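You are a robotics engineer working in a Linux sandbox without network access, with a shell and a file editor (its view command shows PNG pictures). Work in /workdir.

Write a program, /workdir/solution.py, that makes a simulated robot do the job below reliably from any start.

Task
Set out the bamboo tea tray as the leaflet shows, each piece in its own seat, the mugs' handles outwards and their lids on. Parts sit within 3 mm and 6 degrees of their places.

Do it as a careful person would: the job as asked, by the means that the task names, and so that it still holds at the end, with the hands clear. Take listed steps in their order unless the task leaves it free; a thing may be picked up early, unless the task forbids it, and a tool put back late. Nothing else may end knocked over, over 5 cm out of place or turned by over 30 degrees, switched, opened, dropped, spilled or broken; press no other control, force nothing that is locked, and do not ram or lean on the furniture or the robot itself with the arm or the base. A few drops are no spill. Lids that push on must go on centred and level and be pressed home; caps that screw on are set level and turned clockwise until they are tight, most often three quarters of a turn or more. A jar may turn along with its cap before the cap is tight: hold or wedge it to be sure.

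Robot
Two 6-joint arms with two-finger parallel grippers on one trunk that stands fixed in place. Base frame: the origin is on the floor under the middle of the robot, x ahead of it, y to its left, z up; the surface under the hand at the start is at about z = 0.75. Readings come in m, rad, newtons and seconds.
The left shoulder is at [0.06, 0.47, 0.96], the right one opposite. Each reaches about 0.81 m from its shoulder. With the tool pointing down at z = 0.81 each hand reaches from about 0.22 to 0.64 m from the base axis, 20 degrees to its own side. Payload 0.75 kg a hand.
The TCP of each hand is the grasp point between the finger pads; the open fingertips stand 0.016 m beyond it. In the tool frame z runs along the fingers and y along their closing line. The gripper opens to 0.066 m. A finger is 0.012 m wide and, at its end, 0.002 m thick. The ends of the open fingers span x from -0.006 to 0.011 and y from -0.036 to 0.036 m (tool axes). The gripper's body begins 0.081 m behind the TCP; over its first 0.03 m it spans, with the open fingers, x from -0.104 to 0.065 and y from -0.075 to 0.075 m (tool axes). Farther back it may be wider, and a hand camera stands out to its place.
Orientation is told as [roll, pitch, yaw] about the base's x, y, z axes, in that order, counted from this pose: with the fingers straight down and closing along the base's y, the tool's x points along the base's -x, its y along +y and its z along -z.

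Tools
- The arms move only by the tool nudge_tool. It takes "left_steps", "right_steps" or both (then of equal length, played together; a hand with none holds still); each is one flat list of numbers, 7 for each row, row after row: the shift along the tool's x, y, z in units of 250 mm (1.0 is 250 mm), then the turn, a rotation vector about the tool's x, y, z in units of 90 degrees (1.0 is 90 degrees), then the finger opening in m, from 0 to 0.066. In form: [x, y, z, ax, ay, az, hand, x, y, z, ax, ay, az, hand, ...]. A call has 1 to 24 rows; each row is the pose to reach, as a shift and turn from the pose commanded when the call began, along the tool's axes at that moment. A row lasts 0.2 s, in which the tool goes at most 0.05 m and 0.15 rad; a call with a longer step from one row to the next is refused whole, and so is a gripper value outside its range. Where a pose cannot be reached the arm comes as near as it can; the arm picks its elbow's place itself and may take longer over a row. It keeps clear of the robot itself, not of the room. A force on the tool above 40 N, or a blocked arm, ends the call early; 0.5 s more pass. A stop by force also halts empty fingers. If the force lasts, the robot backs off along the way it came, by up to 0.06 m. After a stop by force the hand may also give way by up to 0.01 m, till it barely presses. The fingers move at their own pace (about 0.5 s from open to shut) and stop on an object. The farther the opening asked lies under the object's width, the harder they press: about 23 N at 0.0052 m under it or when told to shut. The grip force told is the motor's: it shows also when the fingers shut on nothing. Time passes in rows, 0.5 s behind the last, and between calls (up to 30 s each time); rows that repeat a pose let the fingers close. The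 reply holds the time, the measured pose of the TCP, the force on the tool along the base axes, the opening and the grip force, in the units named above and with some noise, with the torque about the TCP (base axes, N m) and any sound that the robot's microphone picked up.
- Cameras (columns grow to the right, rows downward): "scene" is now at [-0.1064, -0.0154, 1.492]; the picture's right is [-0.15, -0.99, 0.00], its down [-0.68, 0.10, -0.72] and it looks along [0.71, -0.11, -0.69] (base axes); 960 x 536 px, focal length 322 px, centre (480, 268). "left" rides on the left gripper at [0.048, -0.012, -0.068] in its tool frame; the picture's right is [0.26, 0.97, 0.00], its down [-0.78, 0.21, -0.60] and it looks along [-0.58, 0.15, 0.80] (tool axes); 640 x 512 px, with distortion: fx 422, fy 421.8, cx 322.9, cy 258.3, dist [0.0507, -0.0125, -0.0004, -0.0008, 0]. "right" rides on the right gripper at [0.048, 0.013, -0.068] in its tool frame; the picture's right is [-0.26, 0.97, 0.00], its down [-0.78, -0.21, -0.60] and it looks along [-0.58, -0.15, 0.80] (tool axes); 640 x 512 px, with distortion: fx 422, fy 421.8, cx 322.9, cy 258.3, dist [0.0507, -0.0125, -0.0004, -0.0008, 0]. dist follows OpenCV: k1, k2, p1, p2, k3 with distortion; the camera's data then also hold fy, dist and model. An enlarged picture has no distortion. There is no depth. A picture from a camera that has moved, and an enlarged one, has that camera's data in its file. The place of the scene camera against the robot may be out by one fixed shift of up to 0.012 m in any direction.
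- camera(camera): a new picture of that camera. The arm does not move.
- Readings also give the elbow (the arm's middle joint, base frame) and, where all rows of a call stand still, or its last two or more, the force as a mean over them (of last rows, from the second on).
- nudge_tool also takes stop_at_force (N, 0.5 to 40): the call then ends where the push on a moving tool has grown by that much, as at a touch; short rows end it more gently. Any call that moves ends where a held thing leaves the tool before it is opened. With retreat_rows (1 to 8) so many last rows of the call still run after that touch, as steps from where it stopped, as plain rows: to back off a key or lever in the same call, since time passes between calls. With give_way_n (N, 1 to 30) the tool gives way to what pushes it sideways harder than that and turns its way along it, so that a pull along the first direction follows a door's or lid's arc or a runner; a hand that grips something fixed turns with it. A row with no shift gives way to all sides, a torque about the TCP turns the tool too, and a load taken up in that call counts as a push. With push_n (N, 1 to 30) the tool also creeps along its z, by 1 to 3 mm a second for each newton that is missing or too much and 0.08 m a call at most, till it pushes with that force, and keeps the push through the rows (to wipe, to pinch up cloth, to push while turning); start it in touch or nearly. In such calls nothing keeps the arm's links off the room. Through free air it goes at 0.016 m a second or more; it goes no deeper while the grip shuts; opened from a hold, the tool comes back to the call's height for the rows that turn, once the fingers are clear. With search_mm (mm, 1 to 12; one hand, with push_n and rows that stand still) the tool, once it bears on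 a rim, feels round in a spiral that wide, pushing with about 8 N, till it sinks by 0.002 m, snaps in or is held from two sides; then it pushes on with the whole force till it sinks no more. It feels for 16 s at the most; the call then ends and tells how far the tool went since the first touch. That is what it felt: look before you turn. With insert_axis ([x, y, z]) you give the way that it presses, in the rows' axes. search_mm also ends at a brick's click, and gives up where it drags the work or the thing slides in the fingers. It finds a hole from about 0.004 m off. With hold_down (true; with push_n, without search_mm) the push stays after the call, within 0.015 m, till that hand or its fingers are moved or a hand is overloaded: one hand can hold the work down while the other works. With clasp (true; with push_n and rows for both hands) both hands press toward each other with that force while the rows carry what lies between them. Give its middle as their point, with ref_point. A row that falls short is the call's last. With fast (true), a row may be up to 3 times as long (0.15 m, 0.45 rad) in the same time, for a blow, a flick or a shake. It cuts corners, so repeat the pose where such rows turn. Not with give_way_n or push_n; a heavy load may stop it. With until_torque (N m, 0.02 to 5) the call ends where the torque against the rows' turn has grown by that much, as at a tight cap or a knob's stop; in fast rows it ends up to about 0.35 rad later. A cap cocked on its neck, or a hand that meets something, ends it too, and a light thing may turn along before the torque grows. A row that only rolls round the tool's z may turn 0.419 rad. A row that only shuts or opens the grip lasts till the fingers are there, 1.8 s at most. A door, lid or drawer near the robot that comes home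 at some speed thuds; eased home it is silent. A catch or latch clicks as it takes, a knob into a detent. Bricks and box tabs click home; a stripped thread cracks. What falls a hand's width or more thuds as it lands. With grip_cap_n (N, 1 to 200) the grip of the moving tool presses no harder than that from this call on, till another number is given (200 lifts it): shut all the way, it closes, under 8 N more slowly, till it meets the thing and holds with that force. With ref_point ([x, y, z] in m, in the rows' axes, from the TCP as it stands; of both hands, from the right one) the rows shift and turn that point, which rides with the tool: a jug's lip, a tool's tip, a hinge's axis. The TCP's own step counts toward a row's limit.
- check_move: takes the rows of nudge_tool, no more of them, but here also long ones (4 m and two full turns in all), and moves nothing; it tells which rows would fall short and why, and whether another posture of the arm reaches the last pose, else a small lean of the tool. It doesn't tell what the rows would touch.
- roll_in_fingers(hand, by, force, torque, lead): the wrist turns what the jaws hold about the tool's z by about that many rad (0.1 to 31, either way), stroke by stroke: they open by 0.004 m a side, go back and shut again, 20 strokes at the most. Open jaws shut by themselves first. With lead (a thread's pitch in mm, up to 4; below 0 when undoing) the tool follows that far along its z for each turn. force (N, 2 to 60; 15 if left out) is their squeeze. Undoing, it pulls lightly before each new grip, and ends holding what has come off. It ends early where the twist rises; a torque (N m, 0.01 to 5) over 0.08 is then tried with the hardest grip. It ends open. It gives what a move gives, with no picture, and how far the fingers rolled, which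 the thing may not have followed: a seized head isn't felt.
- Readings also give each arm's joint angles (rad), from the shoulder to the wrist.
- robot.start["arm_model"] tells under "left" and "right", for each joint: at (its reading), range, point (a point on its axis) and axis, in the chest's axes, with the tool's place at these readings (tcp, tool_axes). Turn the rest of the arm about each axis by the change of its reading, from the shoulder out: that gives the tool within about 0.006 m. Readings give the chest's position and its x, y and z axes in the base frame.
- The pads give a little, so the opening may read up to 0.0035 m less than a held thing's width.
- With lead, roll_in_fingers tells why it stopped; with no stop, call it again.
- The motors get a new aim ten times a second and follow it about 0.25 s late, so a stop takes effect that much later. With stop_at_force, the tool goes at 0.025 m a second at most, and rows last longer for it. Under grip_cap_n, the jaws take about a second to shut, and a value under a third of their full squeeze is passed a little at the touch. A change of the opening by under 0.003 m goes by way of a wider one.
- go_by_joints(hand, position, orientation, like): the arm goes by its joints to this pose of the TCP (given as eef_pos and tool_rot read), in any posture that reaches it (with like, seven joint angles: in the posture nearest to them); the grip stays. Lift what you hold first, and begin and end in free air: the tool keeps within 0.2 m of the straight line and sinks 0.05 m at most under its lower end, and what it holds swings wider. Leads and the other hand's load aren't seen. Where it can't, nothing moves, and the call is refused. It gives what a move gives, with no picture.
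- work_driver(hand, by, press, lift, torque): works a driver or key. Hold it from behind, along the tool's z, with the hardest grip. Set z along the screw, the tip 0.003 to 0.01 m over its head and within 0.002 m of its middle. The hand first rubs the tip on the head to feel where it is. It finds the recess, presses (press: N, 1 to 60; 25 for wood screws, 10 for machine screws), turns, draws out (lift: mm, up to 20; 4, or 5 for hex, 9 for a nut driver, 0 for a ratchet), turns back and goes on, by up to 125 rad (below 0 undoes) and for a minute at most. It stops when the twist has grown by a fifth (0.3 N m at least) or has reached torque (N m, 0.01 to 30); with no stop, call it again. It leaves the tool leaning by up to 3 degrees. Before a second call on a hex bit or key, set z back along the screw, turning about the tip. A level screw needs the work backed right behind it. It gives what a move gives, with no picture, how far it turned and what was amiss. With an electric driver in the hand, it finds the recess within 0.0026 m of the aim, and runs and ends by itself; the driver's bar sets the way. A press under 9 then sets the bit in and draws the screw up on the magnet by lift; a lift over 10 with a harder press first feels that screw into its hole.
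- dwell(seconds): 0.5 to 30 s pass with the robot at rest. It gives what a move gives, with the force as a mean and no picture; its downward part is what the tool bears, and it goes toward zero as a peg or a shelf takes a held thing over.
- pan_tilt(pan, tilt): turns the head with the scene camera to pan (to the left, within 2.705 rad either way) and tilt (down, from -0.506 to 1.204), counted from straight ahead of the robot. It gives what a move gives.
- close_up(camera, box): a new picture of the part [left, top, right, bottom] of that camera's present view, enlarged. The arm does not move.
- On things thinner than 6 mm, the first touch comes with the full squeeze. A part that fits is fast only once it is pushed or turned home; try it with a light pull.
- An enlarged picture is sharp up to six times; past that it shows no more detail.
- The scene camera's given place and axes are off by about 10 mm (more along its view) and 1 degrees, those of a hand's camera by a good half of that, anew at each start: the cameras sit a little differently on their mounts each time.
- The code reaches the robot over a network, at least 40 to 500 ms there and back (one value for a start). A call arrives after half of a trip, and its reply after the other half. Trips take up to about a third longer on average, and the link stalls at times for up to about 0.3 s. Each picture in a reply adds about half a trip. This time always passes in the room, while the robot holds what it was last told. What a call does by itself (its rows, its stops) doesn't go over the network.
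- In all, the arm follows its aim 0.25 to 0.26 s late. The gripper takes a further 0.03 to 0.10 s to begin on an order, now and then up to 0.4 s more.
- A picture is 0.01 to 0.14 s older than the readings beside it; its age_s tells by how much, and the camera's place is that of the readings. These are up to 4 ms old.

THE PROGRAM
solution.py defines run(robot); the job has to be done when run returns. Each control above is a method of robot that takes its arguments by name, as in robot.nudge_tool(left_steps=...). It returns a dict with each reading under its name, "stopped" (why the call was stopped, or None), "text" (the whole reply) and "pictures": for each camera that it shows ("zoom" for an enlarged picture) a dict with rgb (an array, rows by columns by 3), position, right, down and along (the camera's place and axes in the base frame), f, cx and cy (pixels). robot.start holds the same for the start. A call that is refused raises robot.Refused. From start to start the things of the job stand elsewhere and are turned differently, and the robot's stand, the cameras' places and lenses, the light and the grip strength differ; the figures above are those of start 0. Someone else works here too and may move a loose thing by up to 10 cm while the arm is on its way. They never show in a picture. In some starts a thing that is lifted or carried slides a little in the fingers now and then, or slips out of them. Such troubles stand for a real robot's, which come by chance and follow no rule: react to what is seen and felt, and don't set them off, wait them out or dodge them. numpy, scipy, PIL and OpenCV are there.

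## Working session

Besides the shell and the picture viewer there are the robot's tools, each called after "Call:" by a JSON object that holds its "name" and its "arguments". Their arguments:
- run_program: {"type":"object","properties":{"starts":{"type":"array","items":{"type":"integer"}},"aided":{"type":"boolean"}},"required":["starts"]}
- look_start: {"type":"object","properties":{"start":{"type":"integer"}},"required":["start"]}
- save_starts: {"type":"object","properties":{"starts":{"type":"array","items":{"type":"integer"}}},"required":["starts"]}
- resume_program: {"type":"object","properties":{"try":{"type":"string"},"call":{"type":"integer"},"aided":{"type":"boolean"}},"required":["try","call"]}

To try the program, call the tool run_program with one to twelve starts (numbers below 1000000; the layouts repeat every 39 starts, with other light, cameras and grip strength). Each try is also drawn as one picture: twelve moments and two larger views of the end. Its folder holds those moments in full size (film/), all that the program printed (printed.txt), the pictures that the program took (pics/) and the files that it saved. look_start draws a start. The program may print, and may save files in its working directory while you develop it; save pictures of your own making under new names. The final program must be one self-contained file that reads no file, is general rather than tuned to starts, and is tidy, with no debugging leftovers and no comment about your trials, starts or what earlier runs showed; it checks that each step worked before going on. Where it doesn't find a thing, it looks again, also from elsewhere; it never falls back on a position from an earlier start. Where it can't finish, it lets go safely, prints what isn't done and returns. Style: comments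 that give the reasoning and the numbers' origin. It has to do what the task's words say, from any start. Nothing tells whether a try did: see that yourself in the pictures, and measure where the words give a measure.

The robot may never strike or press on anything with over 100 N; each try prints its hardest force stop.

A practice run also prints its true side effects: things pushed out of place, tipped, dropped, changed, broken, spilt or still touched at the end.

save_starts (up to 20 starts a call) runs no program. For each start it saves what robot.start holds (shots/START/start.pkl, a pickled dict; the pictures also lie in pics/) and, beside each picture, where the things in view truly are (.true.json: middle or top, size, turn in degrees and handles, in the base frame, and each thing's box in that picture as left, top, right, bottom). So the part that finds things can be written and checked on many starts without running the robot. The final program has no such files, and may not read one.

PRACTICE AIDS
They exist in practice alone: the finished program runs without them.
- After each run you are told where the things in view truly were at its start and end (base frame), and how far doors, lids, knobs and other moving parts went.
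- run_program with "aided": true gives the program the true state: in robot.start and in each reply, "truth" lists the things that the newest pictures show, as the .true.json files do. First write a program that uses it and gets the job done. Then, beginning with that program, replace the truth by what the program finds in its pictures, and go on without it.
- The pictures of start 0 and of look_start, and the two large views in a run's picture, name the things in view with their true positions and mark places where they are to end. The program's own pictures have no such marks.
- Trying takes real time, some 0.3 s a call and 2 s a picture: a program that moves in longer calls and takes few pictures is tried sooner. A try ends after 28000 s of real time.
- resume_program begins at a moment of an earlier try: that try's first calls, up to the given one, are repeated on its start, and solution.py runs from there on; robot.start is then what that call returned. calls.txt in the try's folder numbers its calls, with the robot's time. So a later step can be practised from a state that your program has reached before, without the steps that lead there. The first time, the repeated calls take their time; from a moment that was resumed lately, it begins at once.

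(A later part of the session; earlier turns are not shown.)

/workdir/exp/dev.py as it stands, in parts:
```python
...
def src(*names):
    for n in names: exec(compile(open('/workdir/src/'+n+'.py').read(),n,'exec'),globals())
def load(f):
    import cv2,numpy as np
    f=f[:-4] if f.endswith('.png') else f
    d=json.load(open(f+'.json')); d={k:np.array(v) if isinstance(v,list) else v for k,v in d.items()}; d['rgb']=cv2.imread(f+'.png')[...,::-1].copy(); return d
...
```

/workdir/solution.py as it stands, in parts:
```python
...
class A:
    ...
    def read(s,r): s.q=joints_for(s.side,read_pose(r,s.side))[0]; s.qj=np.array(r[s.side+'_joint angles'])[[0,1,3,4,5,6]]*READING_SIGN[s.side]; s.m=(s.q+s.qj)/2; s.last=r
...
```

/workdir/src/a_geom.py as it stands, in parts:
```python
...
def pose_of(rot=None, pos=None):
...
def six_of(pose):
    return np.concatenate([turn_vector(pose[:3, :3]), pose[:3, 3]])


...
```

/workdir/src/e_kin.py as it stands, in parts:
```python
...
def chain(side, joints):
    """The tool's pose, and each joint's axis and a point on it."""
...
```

```bash
cd /workdir; cat > tmp/a.py <<'E'
exec(open('/workdir/exp/dev.py').read()); src('a_geom','c_mesh','d_view','e_kin')
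np.set_printoptions(precision=1,suppress=True,linewidth=190)
s='right'; G={}
for st in (1,4):
    L=pickle.load(open(f'runs/006_start{st}/log.pkl','rb')); Ms=[]; D=[]
    for i,e in enumerate(L):
        t=e['tag']
        if t['k']=='pic':
            p=e['pic']; C=pose_of(Rotation.from_matrix(np.c_[p['right'],p['down'],p['along']]).as_matrix(),p['position'])
            Ms.append([inv(chain(s,x)[0])@C for x in (L[i-1]['q'],L[i-1]['qj'],L[i+1]['q'],L[i+1]['qj'])]); D.append(L[i+1]['q']-L[i-1]['q'])
        if 'target' in t:
            m=(e['q']+e['qj'])/2; err=(chain(s,m)[0][:3,3]-chain(s,t['target'])[0][:3,3])*1e3
            G.setdefault((t['k'],t['hold']),[]).append(np.r_[err,(m-t['target'])*1e3*np.sign(t['target']-e['m0'])])
    Ms=np.array(Ms)
    for k in range(4): print(st,k,Ms[:,k,:3,3].mean(0)*1e3,np.std([six_of(m@inv(Ms[0,k])) for m in Ms[:,k]],0)*1e3)
    print('drift',np.mean(D,0)*1e3,np.std(D,0)*1e3)
for k,v in G.items(): v=np.array(v); print(k,'xyz rms',np.sqrt((v[:,:3]**2).mean(0)),'overshoot',v[:,3:].mean(0),'sd',v[:,3:].std(0))
for e in L[12:48]:
    t=e['tag']
    if 'target' in t: print(t['k'],t['hold'],'before',(e['m0']-t['target'])*1e3,'after',(e['q']-t['target'])*1e3,(e['qj']-t['target'])*1e3)
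E
python tmp/a.py
```

```text
1 0 [ 41.3  10.9 -58. ] [1.1 0.9 0.6 0.3 0.2 0.2]
1 1 [ 41.4  10.8 -57.9] [1.3 1.2 1.3 0.4 0.3 0.3]
1 2 [ 41.5  10.9 -57.7] [1.4 0.7 1.1 0.4 0.2 0.4]
1 3 [ 41.5  10.7 -57.7] [1.3 1.4 0.9 0.4 0.3 0.4]
drift [ 0.2 -0.2 -1.1  0.2  0.5 -0.4] [0.4 0.7 2.  1.3 2.1 2. ]
4 0 [ 47.9  13.  -67.2] [0.7 0.8 0.6 0.3 0.3 0.2]
4 1 [ 47.9  13.2 -67.3] [0.6 1.  1.1 0.4 0.5 0.3]
4 2 [ 48.2  13.  -67. ] [0.8 0.9 0.6 0.5 0.3 0.3]
4 3 [ 48.1  13.1 -67. ] [0.8 1.5 1.2 0.6 0.4 0.5]
drift [-0.2 -0.2 -0.7 -0.  -0.1  0.3] [0.6 0.3 1.3 0.9 1.1 1.4]
('down30', 1) xyz rms [0.8 0.9 1.2] overshoot [-0.4 -1.7 -0.1  0.9 -0.2  1.6] sd [1.1 3.1 4.4 3.2 2.8 4.4]
('fix0', 1) xyz rms [0.5 0.4 1.1] overshoot [ 0.1 -0.9  0.1  0.5  1.1  0.9] sd [0.9 1.1 2.6 3.6 2.4 4.9]
('fix1', 1) xyz rms [0.8 0.7 1. ] overshoot [ 0.6 -1.   1.1 -0.1  0.2 -1.4] sd [1.5 0.9 3.4 3.1 2.  3.5]
('fix2', 1) xyz rms [0.8 0.6 1.1] overshoot [-0.4  0.2  0.3 -1.4  1.1 -1.1] sd [1.  1.1 3.4 3.5 2.6 5.5]
('side0', 1) xyz rms [1.2 0.5 1.4] overshoot [-1.  -0.   2.9 -0.8  0.4 -2. ] sd [1.1 1.8 3.5 2.5 3.2 3.1]
('side1', 1) xyz rms [0.6 0.3 1. ] overshoot [-0.  -1.3 -0.9 -0.5 -0.3  0.4] sd [0.8 1.1 1.9 2.6 3.  3.3]
('down8', 1) xyz rms [0.7 0.6 1. ] overshoot [-0.4  0.3 -3.2 -1.9 -2.8 -0.9] sd [2.1 1.6 1.8 4.4 1.  6.6]
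('down8b', 1) xyz rms [0.6 0.4 0.5] overshoot [ 0.6  1.  -1.5  1.3 -0.8  1.2] sd [1.1 1.5 2.3 2.8 3.5 4.5]
('up8', 1) xyz rms [1.6 0.8 1. ] overshoot [ 0.1 -2.9  5.2  1.   0.4  2.5] sd [2.  2.4 3.3 2.9 2.5 4.5]
('down30', 2) xyz rms [1. 1. 1.] overshoot [ 0.5  0.5 -2.4  0.  -0.9  0.3] sd [2.1 2.  4.7 3.6 3.6 4.2]
('fix0', 2) xyz rms [1.  0.4 1. ] overshoot [-0.2 -0.7 -0.3 -0.1 -0.4  0.9] sd [0.9 1.1 3.1 2.8 2.3 3.4]
('fix1', 2) xyz rms [0.6 0.4 0.7] overshoot [ 0.1 -0.3 -0.4  0.8  0.4 -0.8] sd [0.5 0.9 2.3 2.6 1.4 3.2]
('fix2', 2) xyz rms [0.6 0.4 0.5] overshoot [-0.4 -0.1 -0.6  1.8  0.1  3.7] sd [1.  0.8 1.6 4.8 2.5 4.5]
('side0', 2) xyz rms [0.7 0.7 1. ] overshoot [ 0.4 -0.6  0.8 -0.4  1.2 -0.4] sd [1.7 0.7 3.  4.1 2.6 4.9]
('side1', 2) xyz rms [0.8 0.6 0.9] overshoot [-0.4 -0.1  1.   2.1  0.   3. ] sd [1.8 0.7 2.9 4.1 1.7 5.4]
('down8', 2) xyz rms [0.4 0.7 0.7] overshoot [ 0.4 -0.6 -0.9 -1.9 -1.4 -2.4] sd [1.9 1.9 2.1 2.8 2.8 3.7]
('down8b', 2) xyz rms [0.7 0.7 1.3] overshoot [ 0.9  1.4 -0.9  1.7  0.2  2. ] sd [1.6 2.4 3.2 3.4 3.3 4.4]
('up8', 2) xyz rms [1.4 0.6 0.6] overshoot [ 0.2 -2.7  4.7  0.6  1.   1.3] sd [1.6 2.2 3.4 3.7 2.2 4.7]
('down30', 4) xyz rms [0.7 0.9 0.5] overshoot [ 0.9  0.1 -0.8 -0.2 -0.4 -0.5] sd [0.7 4.1 5.3 3.7 3.3 2.2]
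('fix0', 4) xyz rms [0.8 0.7 0.9] overshoot [ 0.  -1.3 -0.9 -0.8 -0.1 -1.7] sd [1.2 1.7 2.9 4.2 3.1 4. ]
('fix1', 4) xyz rms [0.5 0.3 0.9] overshoot [-0.8 -0.3 -0.1 -0.3 -1.1 -1.2] sd [0.6 1.6 2.  3.2 1.6 3.4]
('fix2', 4) xyz rms [0.8 0.5 0.9] overshoot [-0.5 -0.5 -0.  -1.4 -0.4 -4. ] sd [1.4 0.6 3.2 5.6 2.  6.6]
('side0', 4) xyz rms [0.9 1.  1.2] overshoot [-0.5  0.2 -0.5 -0.6 -0.7 -2.4] sd [2.2 2.8 4.7 2.7 2.2 3.7]
('side1', 4) xyz rms [1.  0.7 1.3] overshoot [-0.4 -1.5  0.4 -1.4  0.8 -2.5] sd [1.2 1.2 3.7 3.7 2.5 4.7]
('down8', 4) xyz rms [0.6 0.5 0.9] overshoot [ 0.1  1.8 -1.8  1.1 -1.8  0.1] sd [1.6 3.  2.2 4.7 3.3 4.4]
('down8b', 4) xyz rms [0.6 0.5 0.8] overshoot [-0.2  1.7 -2.8  2.  -2.   2.2] sd [1.  0.8 3.1 6.1 3.7 7.1]
('up8', 4) xyz rms [1.8 0.9 1.2] overshoot [ 0.6 -3.4  8.1 -0.   2.7  0.3] sd [1.  3.6 3.8 2.3 3.  3. ]
down30 2 before [  2.1 -14.2 -51.8 -11.3  79.5   8.5] after [ 0.4  0.7 -8.1  3.   3.2 -4.3] [ 0.5  1.6 -7.4  1.6  3.9 -4.8]
fix0 2 before [ 0.5  1.1 -7.7  2.3  3.6 -4.5] after [-1.9 -0.2 -0.5  2.7 -0.6 -2.8] [-1.5 -0.4 -0.4  1.6 -0.1 -2.8]
fix1 2 before [-1.7 -0.3 -0.4  2.1 -0.3 -2.8] after [ 0.4 -0.9 -1.8 -2.2 -1.   0.2] [ 0.5 -0.4 -2.4 -3.4 -0.1  1.2]
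fix2 2 before [ 0.5 -0.7 -2.1 -2.8 -0.5  0.7] after [ 0.8  1.6 -3.7  1.4  4.6  0.9] [ 0.5  1.6 -4.4 -0.4  3.9  1.2]
side0 2 before [ 0.8  0.5 -3.   1.6  3.3  1.1] after [-0.3 -0.6 -1.4 -4.2 -2.8  0.6] [-1.2  0.5 -2.8 -3.4 -1.6 -0.5]
side1 2 before [-0.7 -0.1 -2.1 -3.8 -2.2  0. ] after [-0.6  0.1 -3.1  1.8  3.8 -4.7] [-1.2  0.5 -2.8  1.6  3.4 -4.5]
down8 2 before [ -0.9  -9.5 -17.    0.1  27.4  -1.8] after [-0.2  0.7 -1.5  0.9 -0.4 -4.1] [-1.2  0.7 -0.8  2.   1.2 -4.7]
down8b 2 before [ -0.7  -9.7 -14.5  -0.2  24.   -1.5] after [-0.1  6.4  0.5  1.5  2.2  4.6] [-1.2  6.3  0.9  1.3  1.8  3.1]
up8 2 before [ -0.6  16.8  14.    3.1 -21.6   1. ] after [ -0.3   6.4 -10.8   1.1   1.3  -5.1] [ -1.2   5.7 -11.8   2.    1.2  -6.7]
down30 4 before [  3.3 -34.1 -71.3  57.4 109.6 -68.3] after [ 0.1  2.9 -4.4 -0.2  4.3  0.2] [-0.7  4.2 -6.1  1.   4.7 -0.8]
fix0 4 before [-0.3  3.5 -5.3  0.4  4.5 -0.3] after [-1.1  2.5 -3.5  2.7 -4.5 -6.9] [-0.7  2.2 -4.1  4.  -2.3 -9.8]
fix1 4 before [-0.9  2.3 -3.8  3.3 -3.4 -8.3] after [-0.2  1.2  2.4 -1.6 -4.3 -1.2] [-1.7  2.2  0.9  1.  -4.3 -4.8]
fix2 4 before [-0.9  1.7  1.7 -0.3 -4.3 -3. ] after [ -0.3   1.2  -6.9  10.5   2.5 -11.8] [-0.7  2.2 -7.1  8.   2.7 -9.8]
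side0 4 before [ -5.9   6.7 -11.7  14.1   1.3 -19.8] after [ 0.4  2.5 -4.  -2.5  0.2  1.6] [ 0.1  2.4 -2.9 -3.1 -3.2  0.3]
side1 4 before [ 0.2  2.4 -3.4 -2.8 -1.5  1. ] after [-0.5  0.9 -0.3  0.8  1.5 -2.6] [ 0.1  0.4 -0.9  1.9  1.8 -4.7]
down8 4 before [ -0.2 -15.8 -14.3  19.7  30.2 -24.5] after [-3.1  5.2  0.6  6.  -5.2 -4.3] [-3.9  4.9 -0.6  6.3 -2.7 -4.5]
down8b 4 before [ -3.5 -12.3 -13.   27.   24.6 -27.9] after [  1.4   2.   -0.8 -10.4   1.2  15.5] [ 0.1  1.6 -1.6 -5.8  1.8 10. ]
up8 4 before [  0.7  19.1  11.8 -29.  -27.   36.2] after [-0.8 -0.6 -2.4 -7.4 -1.8  9.1] [-3.9 -2.1 -2.6 -0.7 -0.7 -1.5]
down30 1 before [ -0.8 -50.  -56.3  -5.5  87.4   8.9] after [ 0.5  1.1 -1.7  4.7 -1.  -6.2] [ 0.9  2.5 -2.3  3.6  1.1 -5.7]
fix0 1 before [ 0.7  1.8 -2.   4.2  0.1 -5.9] after [-2.4  0.2  1.5 -0.  -1.9  1.1] [-2.1  2.5 -0.3 -1.4  1.1  1.3]
fix1 1 before [-2.3  1.4  0.6 -0.7 -0.4  1.2] after [ 2.   0.9 -2.1 -0.2 -1.8 -2.4] [ 2.9  2.5 -2.3  0.6 -0.9 -1.7]
fix2 1 before [ 2.4  1.7 -2.2  0.2 -1.3 -2.1] after [ 0.7  0.5 -2.2 -1.1  3.6  3.9] [ 0.9  2.5 -2.3  0.6  4.1  1.3]
side0 1 before [-3.5 -6.2  5.   0.1  2.  -1.9] after [-2.   0.1 -6.3  0.  -0.  -0.5] [-1.5  0.7 -5.   1.  -0.2 -1.3]
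side1 1 before [-1.7  0.4 -5.7  0.5 -0.1 -0.9] after [-0.2  0.   2.   0.4 -0.3  0.1] [ 0.5  0.7  2.   1.  -0.2  0.7]
down8 1 before [  0.1 -10.4 -12.4   0.1  25.    1.6] after [ 0.4  1.9 -5.1 -1.4  2.2  1.7] [ 0.5  1.9 -4.4  0.4  3.  -0.1]
down8b 1 before [  0.4  -9.5 -18.6  -1.1  27.8   2.1] after [-0.8  0.4 -0.1  3.5 -0.9 -2.1] [-1.5  1.5 -0.2  4.8  0.2 -3.8]
up8 1 before [ -1.1  12.4  13.6   4.8 -25.5  -4.2] after [-0.7  5.6 -9.6 -1.3  3.   0.6] [ -1.5   6.9 -11.4  -1.6   4.   -0.1]
```

```bash
cd /workdir && ls -la . src exp tmp runs && cat src/a_geom.py src/c_mesh.py
```

```text
.:
total 52
drwxr-xr-x 10 agent agent 4096 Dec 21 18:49 .
drwxr-xr-x 22 root  root  4096 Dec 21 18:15 ..
drwx------  3 agent agent 4096 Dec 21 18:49 .config
drwxr-xr-x  2 agent agent 4096 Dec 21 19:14 exp
drwxr-xr-x  2 agent agent 4096 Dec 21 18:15 pics
drwxr-xr-x 13 agent agent 4096 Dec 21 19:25 runs
drwxr-xr-x 22 agent agent 4096 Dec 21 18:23 shots
-rw-r--r--  1 agent agent 4187 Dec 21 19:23 solution.py
drwxr-xr-x  2 agent agent 4096 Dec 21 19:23 src
drwxr-xr-x  3 agent agent 4096 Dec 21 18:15 start0
drwxr-xr-x  2 agent agent 4096 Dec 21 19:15 tmp

exp:
total 60
drwxr-xr-x  2 agent agent 4096 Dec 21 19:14 .
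drwxr-xr-x 10 agent agent 4096 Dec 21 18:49 ..
-rw-r--r--  1 agent agent 3661 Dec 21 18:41 ba.py
-rw-r--r--  1 agent agent 3396 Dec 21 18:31 base0.py
-rw-r--r--  1 agent agent  756 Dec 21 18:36 crop.py
-rw-r--r--  1 agent agent 1498 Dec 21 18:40 dev.py
-rw-r--r--  1 agent agent 1752 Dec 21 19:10 fit_arm.py
-rw-r--r--  1 agent agent 2513 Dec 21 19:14 fit_finger.py
-rw-r--r--  1 agent agent 2855 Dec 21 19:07 fit_pieces.py
-rw-r--r--  1 agent agent 2395 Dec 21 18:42 fit_tray.py
-rw-r--r--  1 agent agent  532 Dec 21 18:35 mont.py
-rw-r--r--  1 agent agent 1321 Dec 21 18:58 pcrop.py
-rw-r--r--  1 agent agent  346 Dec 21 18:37 rect.py
-rw-r--r--  1 agent agent 4752 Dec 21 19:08 shapes0.py

runs:
total 52
drwxr-xr-x 13 agent agent 4096 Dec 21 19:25 .
drwxr-xr-x 10 agent agent 4096 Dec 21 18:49 ..
drwxr-xr-x  4 agent agent 4096 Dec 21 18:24 002_start0
drwxr-xr-x  4 agent agent 4096 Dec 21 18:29 003_start2
drwxr-xr-x  4 agent agent 4096 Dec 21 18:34 004_start18
drwxr-xr-x  4 agent agent 4096 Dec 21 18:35 004_start2
drwxr-xr-x  4 agent agent 4096 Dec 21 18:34 004_start9
drwxr-xr-x  4 agent agent 4096 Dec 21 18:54 005_start15
drwxr-xr-x  4 agent agent 4096 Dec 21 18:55 005_start2
drwxr-xr-x  4 agent agent 4096 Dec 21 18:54 005_start3
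drwxr-xr-x  4 agent agent 4096 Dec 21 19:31 006_start1
drwxr-xr-x  4 agent agent 4096 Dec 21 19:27 006_start2
drwxr-xr-x  4 agent agent 4096 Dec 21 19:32 006_start4

src:
total 52
drwxr-xr-x  2 agent agent  4096 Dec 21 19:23 .
drwxr-xr-x 10 agent agent  4096 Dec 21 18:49 ..
-rw-r--r--  1 agent agent  2637 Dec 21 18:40 a_geom.py
-rw-r--r--  1 agent agent  7161 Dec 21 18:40 c_mesh.py
-rw-r--r--  1 agent agent 10382 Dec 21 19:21 c_things.py
-rw-r--r--  1 agent agent 13645 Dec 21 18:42 d_view.py
-rw-r--r--  1 agent agent  3720 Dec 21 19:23 e_kin.py

tmp:
total 15116
drwxr-xr-x  2 agent agent    4096 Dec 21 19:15 .
drwxr-xr-x 10 agent agent    4096 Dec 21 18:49 ..
-rw-r--r--  1 agent agent  538141 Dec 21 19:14 A.pkl
-rw-r--r--  1 agent agent    2394 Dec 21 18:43 D.pkl
-rw-r--r--  1 agent agent   15008 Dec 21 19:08 D2.pkl
-rw-r--r--  1 agent agent   13107 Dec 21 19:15 F.pkl
-rw-r--r--  1 agent agent   17056 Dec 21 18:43 H.pkl
-rw-r--r--  1 agent agent 2725842 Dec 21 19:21 a.png
-rw-r--r--  1 agent agent    1319 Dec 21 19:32 a.py
-rw-r--r--  1 agent agent 2088403 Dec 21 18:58 b.png
-rw-r--r--  1 agent agent     625 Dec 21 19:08 b.py
-rw-r--r--  1 agent agent 1988253 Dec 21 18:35 c.png
-rw-r--r--  1 agent agent  628933 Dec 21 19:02 c1.png
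-rw-r--r--  1 agent agent  378433 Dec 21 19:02 c2.png
-rw-r--r--  1 agent agent 1596100 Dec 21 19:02 c3.png
-rw-r--r--  1 agent agent  907004 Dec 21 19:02 c4.png
-rw-r--r--  1 agent agent 2292476 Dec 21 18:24 m0.png
-rw-r--r--  1 agent agent 2239306 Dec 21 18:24 m1.png
-rw-r--r--  1 agent agent     843 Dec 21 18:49 top.txt
import itertools

import cv2
import numpy as np
from scipy.spatial import Delaunay
from scipy.spatial.transform import Rotation

MM = 0.001
DEG = np.pi / 180
X, Y, Z = np.eye(3)
TABLE_Z = 0.75
SIDES = ("left", "right")


# --------------------------------------------------------------------------
# Rigid motions.  A pose is a 4x4 matrix; a twist is (turn, shift) in the base
# frame, so that a point p moves by turn x p + shift.
# --------------------------------------------------------------------------

def turn(vector):
    return cv2.Rodrigues(np.asarray(vector, float))[0]


def turn_vector(rot):
    return Rotation.from_matrix(rot).as_rotvec()


def turn_angle(a, b):
    """The angle between the orientations of two poses."""
    return float(np.arccos(np.clip((np.sum(a[:3, :3] * b[:3, :3]) - 1) / 2, -1, 1)))


def pose_of(rot=None, pos=None):
    pose = np.eye(4)
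    if rot is not None:
        pose[:3, :3] = rot
    if pos is not None:
        pose[:3, 3] = pos
    return pose


def inv(pose):
    out = np.zeros_like(pose)
    out[..., :3, :3] = np.swapaxes(pose[..., :3, :3], -1, -2)
    out[..., :3, 3] = -np.einsum("...ij,...j->...i", out[..., :3, :3], pose[..., :3, 3])
    out[..., 3, 3] = 1
    return out


def apply(pose, points):
    return points @ pose[:3, :3].T + pose[:3, 3]


def shifted(pose, shift):
    out = pose.copy()
    out[..., :3, 3] += shift
    return out


def small_pose(six):
    """The pose of a turn (first three numbers) and a shift (last three)."""
    return pose_of(turn(six[:3]), six[3:])


def six_of(pose):
    return np.concatenate([turn_vector(pose[:3, :3]), pose[:3, 3]])


def between(a, b, part):
    """The pose at that part of the straight way from a to b."""
    rot = a[:3, :3] @ turn(part * turn_vector(a[:3, :3].T @ b[:3, :3]))
    return pose_of(rot, a[:3, 3] + part * (b[:3, 3] - a[:3, 3]))


def skew(v):
    return np.array([[0, -v[2], v[1]], [v[2], 0, -v[0]], [-v[1], v[0], 0]])


def twist_map(pose):
    """Maps a small turn and shift along a pose's own axes to a base twist."""
    rot = pose[:3, :3]
    out = np.zeros((6, 6))
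    out[:3, :3] = out[3:, 3:] = rot
    out[3:, :3] = skew(pose[:3, 3]) @ rot
    return out


def unit(v):
    return v / (np.linalg.norm(v, axis=-1, keepdims=True) + 1e-12)


def wrapped(angle):
    return (angle + np.pi) % (2 * np.pi) - np.pi


def upright_turn(axis):
    """The least turn that brings an axis onto the vertical."""
    cross = np.cross(axis, Z)
    if np.linalg.norm(cross) < 1e-6:
        return np.eye(3) if axis[2] > 0 else turn(np.pi * X)
    return turn(unit(cross) * np.arccos(np.clip(axis[2], -1, 1)))


# --------------------------------------------------------------------------
# Surfaces.  A patch is (corners, colour): a flat convex polygon in mm whose
# corners run counter-clockwise as seen from outside.
# --------------------------------------------------------------------------

def circle(x, y, radius, count=36):
    a = np.arange(count) * 2 * np.pi / count
    return np.column_stack([x + radius * np.cos(a), y + radius * np.sin(a)])


def oblong(x, y, size_x, size_y, corner=0.0):
    """A rectangle about (x, y), with rounded corners if asked."""
    points = []
    for k, (sx, sy) in enumerate([(1, 1), (-1, 1), (-1, -1), (1, -1)]):
        middle = np.array([x + sx * (size_x / 2 - corner), y + sy * (size_y / 2 - corner)])
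        for a in (k + np.linspace(0, 1, 5 if corner else 1)) * np.pi / 2:
            points.append(middle + corner * np.array([np.cos(a), np.sin(a)]))
    return np.array(points)


def at_height(outline, z):
    return np.column_stack([outline, np.full(len(outline), float(z))])


def lofted(rings, colour, capped=True):
    """The skin over a row of rings with equally many corners, lowest first."""
    patches = []
    for k, (low, high) in enumerate(zip(rings, rings[1:])):
        paint = colour[k] if isinstance(colour, list) else colour
        for i in range(len(low)):
            j = (i + 1) % len(low)
            patches.append((np.array([low[i], low[j], high[j], high[i]]), paint))
    if capped:
        ends = (colour[0], colour[-1]) if isinstance(colour, list) else (colour, colour)
        patches += [(rings[0][::-1], ends[0]), (rings[-1], ends[1])]
    return patches


def block(low, high, colour):
    low, high = np.array(low, float), np.array(high, float)
    outline = oblong(*(low + high)[:2] / 2, *(high - low)[:2])
    return lofted([at_height(outline, low[2]), at_height(outline, high[2])], colour)


def turned(profile, colour, count=36):
    """A solid of revolution; the (radius, z) profile runs from the foot over the top."""
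    return lofted([at_height(circle(0, 0, r, count), z) for r, z in profile], colour)


def encloses(outline, points):
    contour = outline.astype(np.float32)
    return np.array([cv2.pointPolygonTest(contour, (float(x), float(y)), False) > 0
                     for x, y in points])


def subdivided(outline, step):
    ends = np.roll(outline, -1, axis=0)
    return np.vstack([np.linspace(a, b, int(np.linalg.norm(b - a) / step) + 1, endpoint=False)
                      for a, b in zip(outline, ends)])


def flat_face(outline, holes, z, colour):
    """A level face with holes.  Rims are cut finely enough to be Delaunay edges."""
    points = np.vstack([outline] + holes)
    triangles = points[Delaunay(points).simplices]
    middles = triangles.mean(axis=1)
    keep = encloses(outline, middles)
    for hole in holes:
        keep &= ~encloses(hole, middles)
    return [(at_height(t, z), colour) for t in triangles[keep]]


def slab(outline, low, high, colour, pockets=(), step=20.0):
    """A plate with pockets, each an (outline, height of the floor)."""
    outline = subdivided(outline, step)
    pockets = [(subdivided(rim, step), floor) for rim, floor in pockets]
    patches = lofted([at_height(outline, low), at_height(outline, high)], colour, False)
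    patches += flat_face(outline, [rim for rim, _ in pockets], high, colour)
    patches += [(corners[::-1], colour) for corners, _ in flat_face(outline, [], low, colour)]
    for rim, floor in pockets:
        # Less light reaches into a pocket, and the less the deeper it is.
        dim = np.exp(-0.15 - 0.02 * (high - floor))
        paint = tuple(dim * c for c in colour)
        patches += lofted([at_height(rim, high), at_height(rim, floor)], paint, False)
        patches += flat_face(rim, [], floor, paint)
    return patches


def tube(path, radius, colour, count=14):
    """A round bar along a path in the x-z plane."""
    path = np.array(path, float)
    rings = []
    for (x, z), (tx, tz) in zip(path, unit(np.gradient(path, axis=0))):
        across = circle(0, 0, radius, count)
        rings.append([x, 0, z] + across[:, :1] * [tz, 0, -tx] + across[:, 1:] * Y)
    return lofted(rings, colour)


def moved(patches, rot=np.eye(3), shift=(0, 0, 0)):
    order = 1 if np.linalg.det(rot) > 0 else -1
    return [((corners @ rot.T + shift)[::order], colour) for corners, colour in patches]


class Mesh:
    """Triangles in metres, with the edges at which a picture can show a step."""

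    CREASE = np.cos(50 * DEG)

    def __init__(self, patches):
        corners, colours = [], []
        for polygon, colour in patches:
            for k in range(1, len(polygon) - 1):
                corners.append([polygon[0], polygon[k], polygon[k + 1]])
                colours.append(colour)
        corners = np.array(corners, float)
        normals = np.cross(corners[:, 1] - corners[:, 0], corners[:, 2] - corners[:, 0])
        areas = np.linalg.norm(normals, axis=1) / 2
        solid = areas > 1e-6
        self.areas = areas[solid] * MM ** 2
        self.normals = unit(normals[solid])
        self.colours = np.array(colours, float)[solid]
        points, index = np.unique(corners[solid].reshape(-1, 3).round(4) + 0.0, axis=0,
                                  return_inverse=True)
        self.points = points * MM
        self.triangles = index.reshape(-1, 3)
        self.middle = (self.points.min(axis=0) + self.points.max(axis=0)) / 2
        self.radius = np.linalg.norm(self.points - self.middle, axis=1).max()
        sides = {}
        for face, (a, b, c) in enumerate(self.triangles.tolist()):
            for pair in ((a, b), (b, c), (c, a)):
                sides.setdefault((min(pair), max(pair)), []).append(face)
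        shared = [(pair, faces) for pair, faces in sides.items() if len(faces) == 2]
        edges = np.array([pair for pair, _ in shared])
        faces = np.array([faces for _, faces in shared])
        bend = np.sum(self.normals[faces[:, 0]] * self.normals[faces[:, 1]], axis=1)
        repaint = np.any(self.colours[faces[:, 0]] != self.colours[faces[:, 1]], axis=1)
        keep = (bend < 0.9999) | repaint
        self.edges, self.edge_faces = edges[keep], faces[keep]
        self.creased = ((bend < self.CREASE) | repaint)[keep]

    def surface_points(self, spacing):
        """Points spread over the surface about that far apart."""
        rng = np.random.default_rng(0)
        count = int(6 * self.areas.sum() / spacing ** 2) + 50
        corners = self.points[self.triangles[rng.choice(len(self.areas), count,
                                                        p=self.areas / self.areas.sum())]]
        points = np.vstack([self.points,
                            np.einsum("nk,nkj->nj", rng.dirichlet([1, 1, 1], count), corners)])
        return points[np.unique(np.round(points / spacing), axis=0, return_index=True)[1]]


class Body:
    """A mesh at a pose.  `sway` maps a change of the estimated state to its twist."""

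    def __init__(self, name, mesh, pose=None, veil=False):
        self.name, self.mesh, self.veil = name, mesh, veil
        self.pose = np.eye(4) if pose is None else pose
        self.sway = None
```

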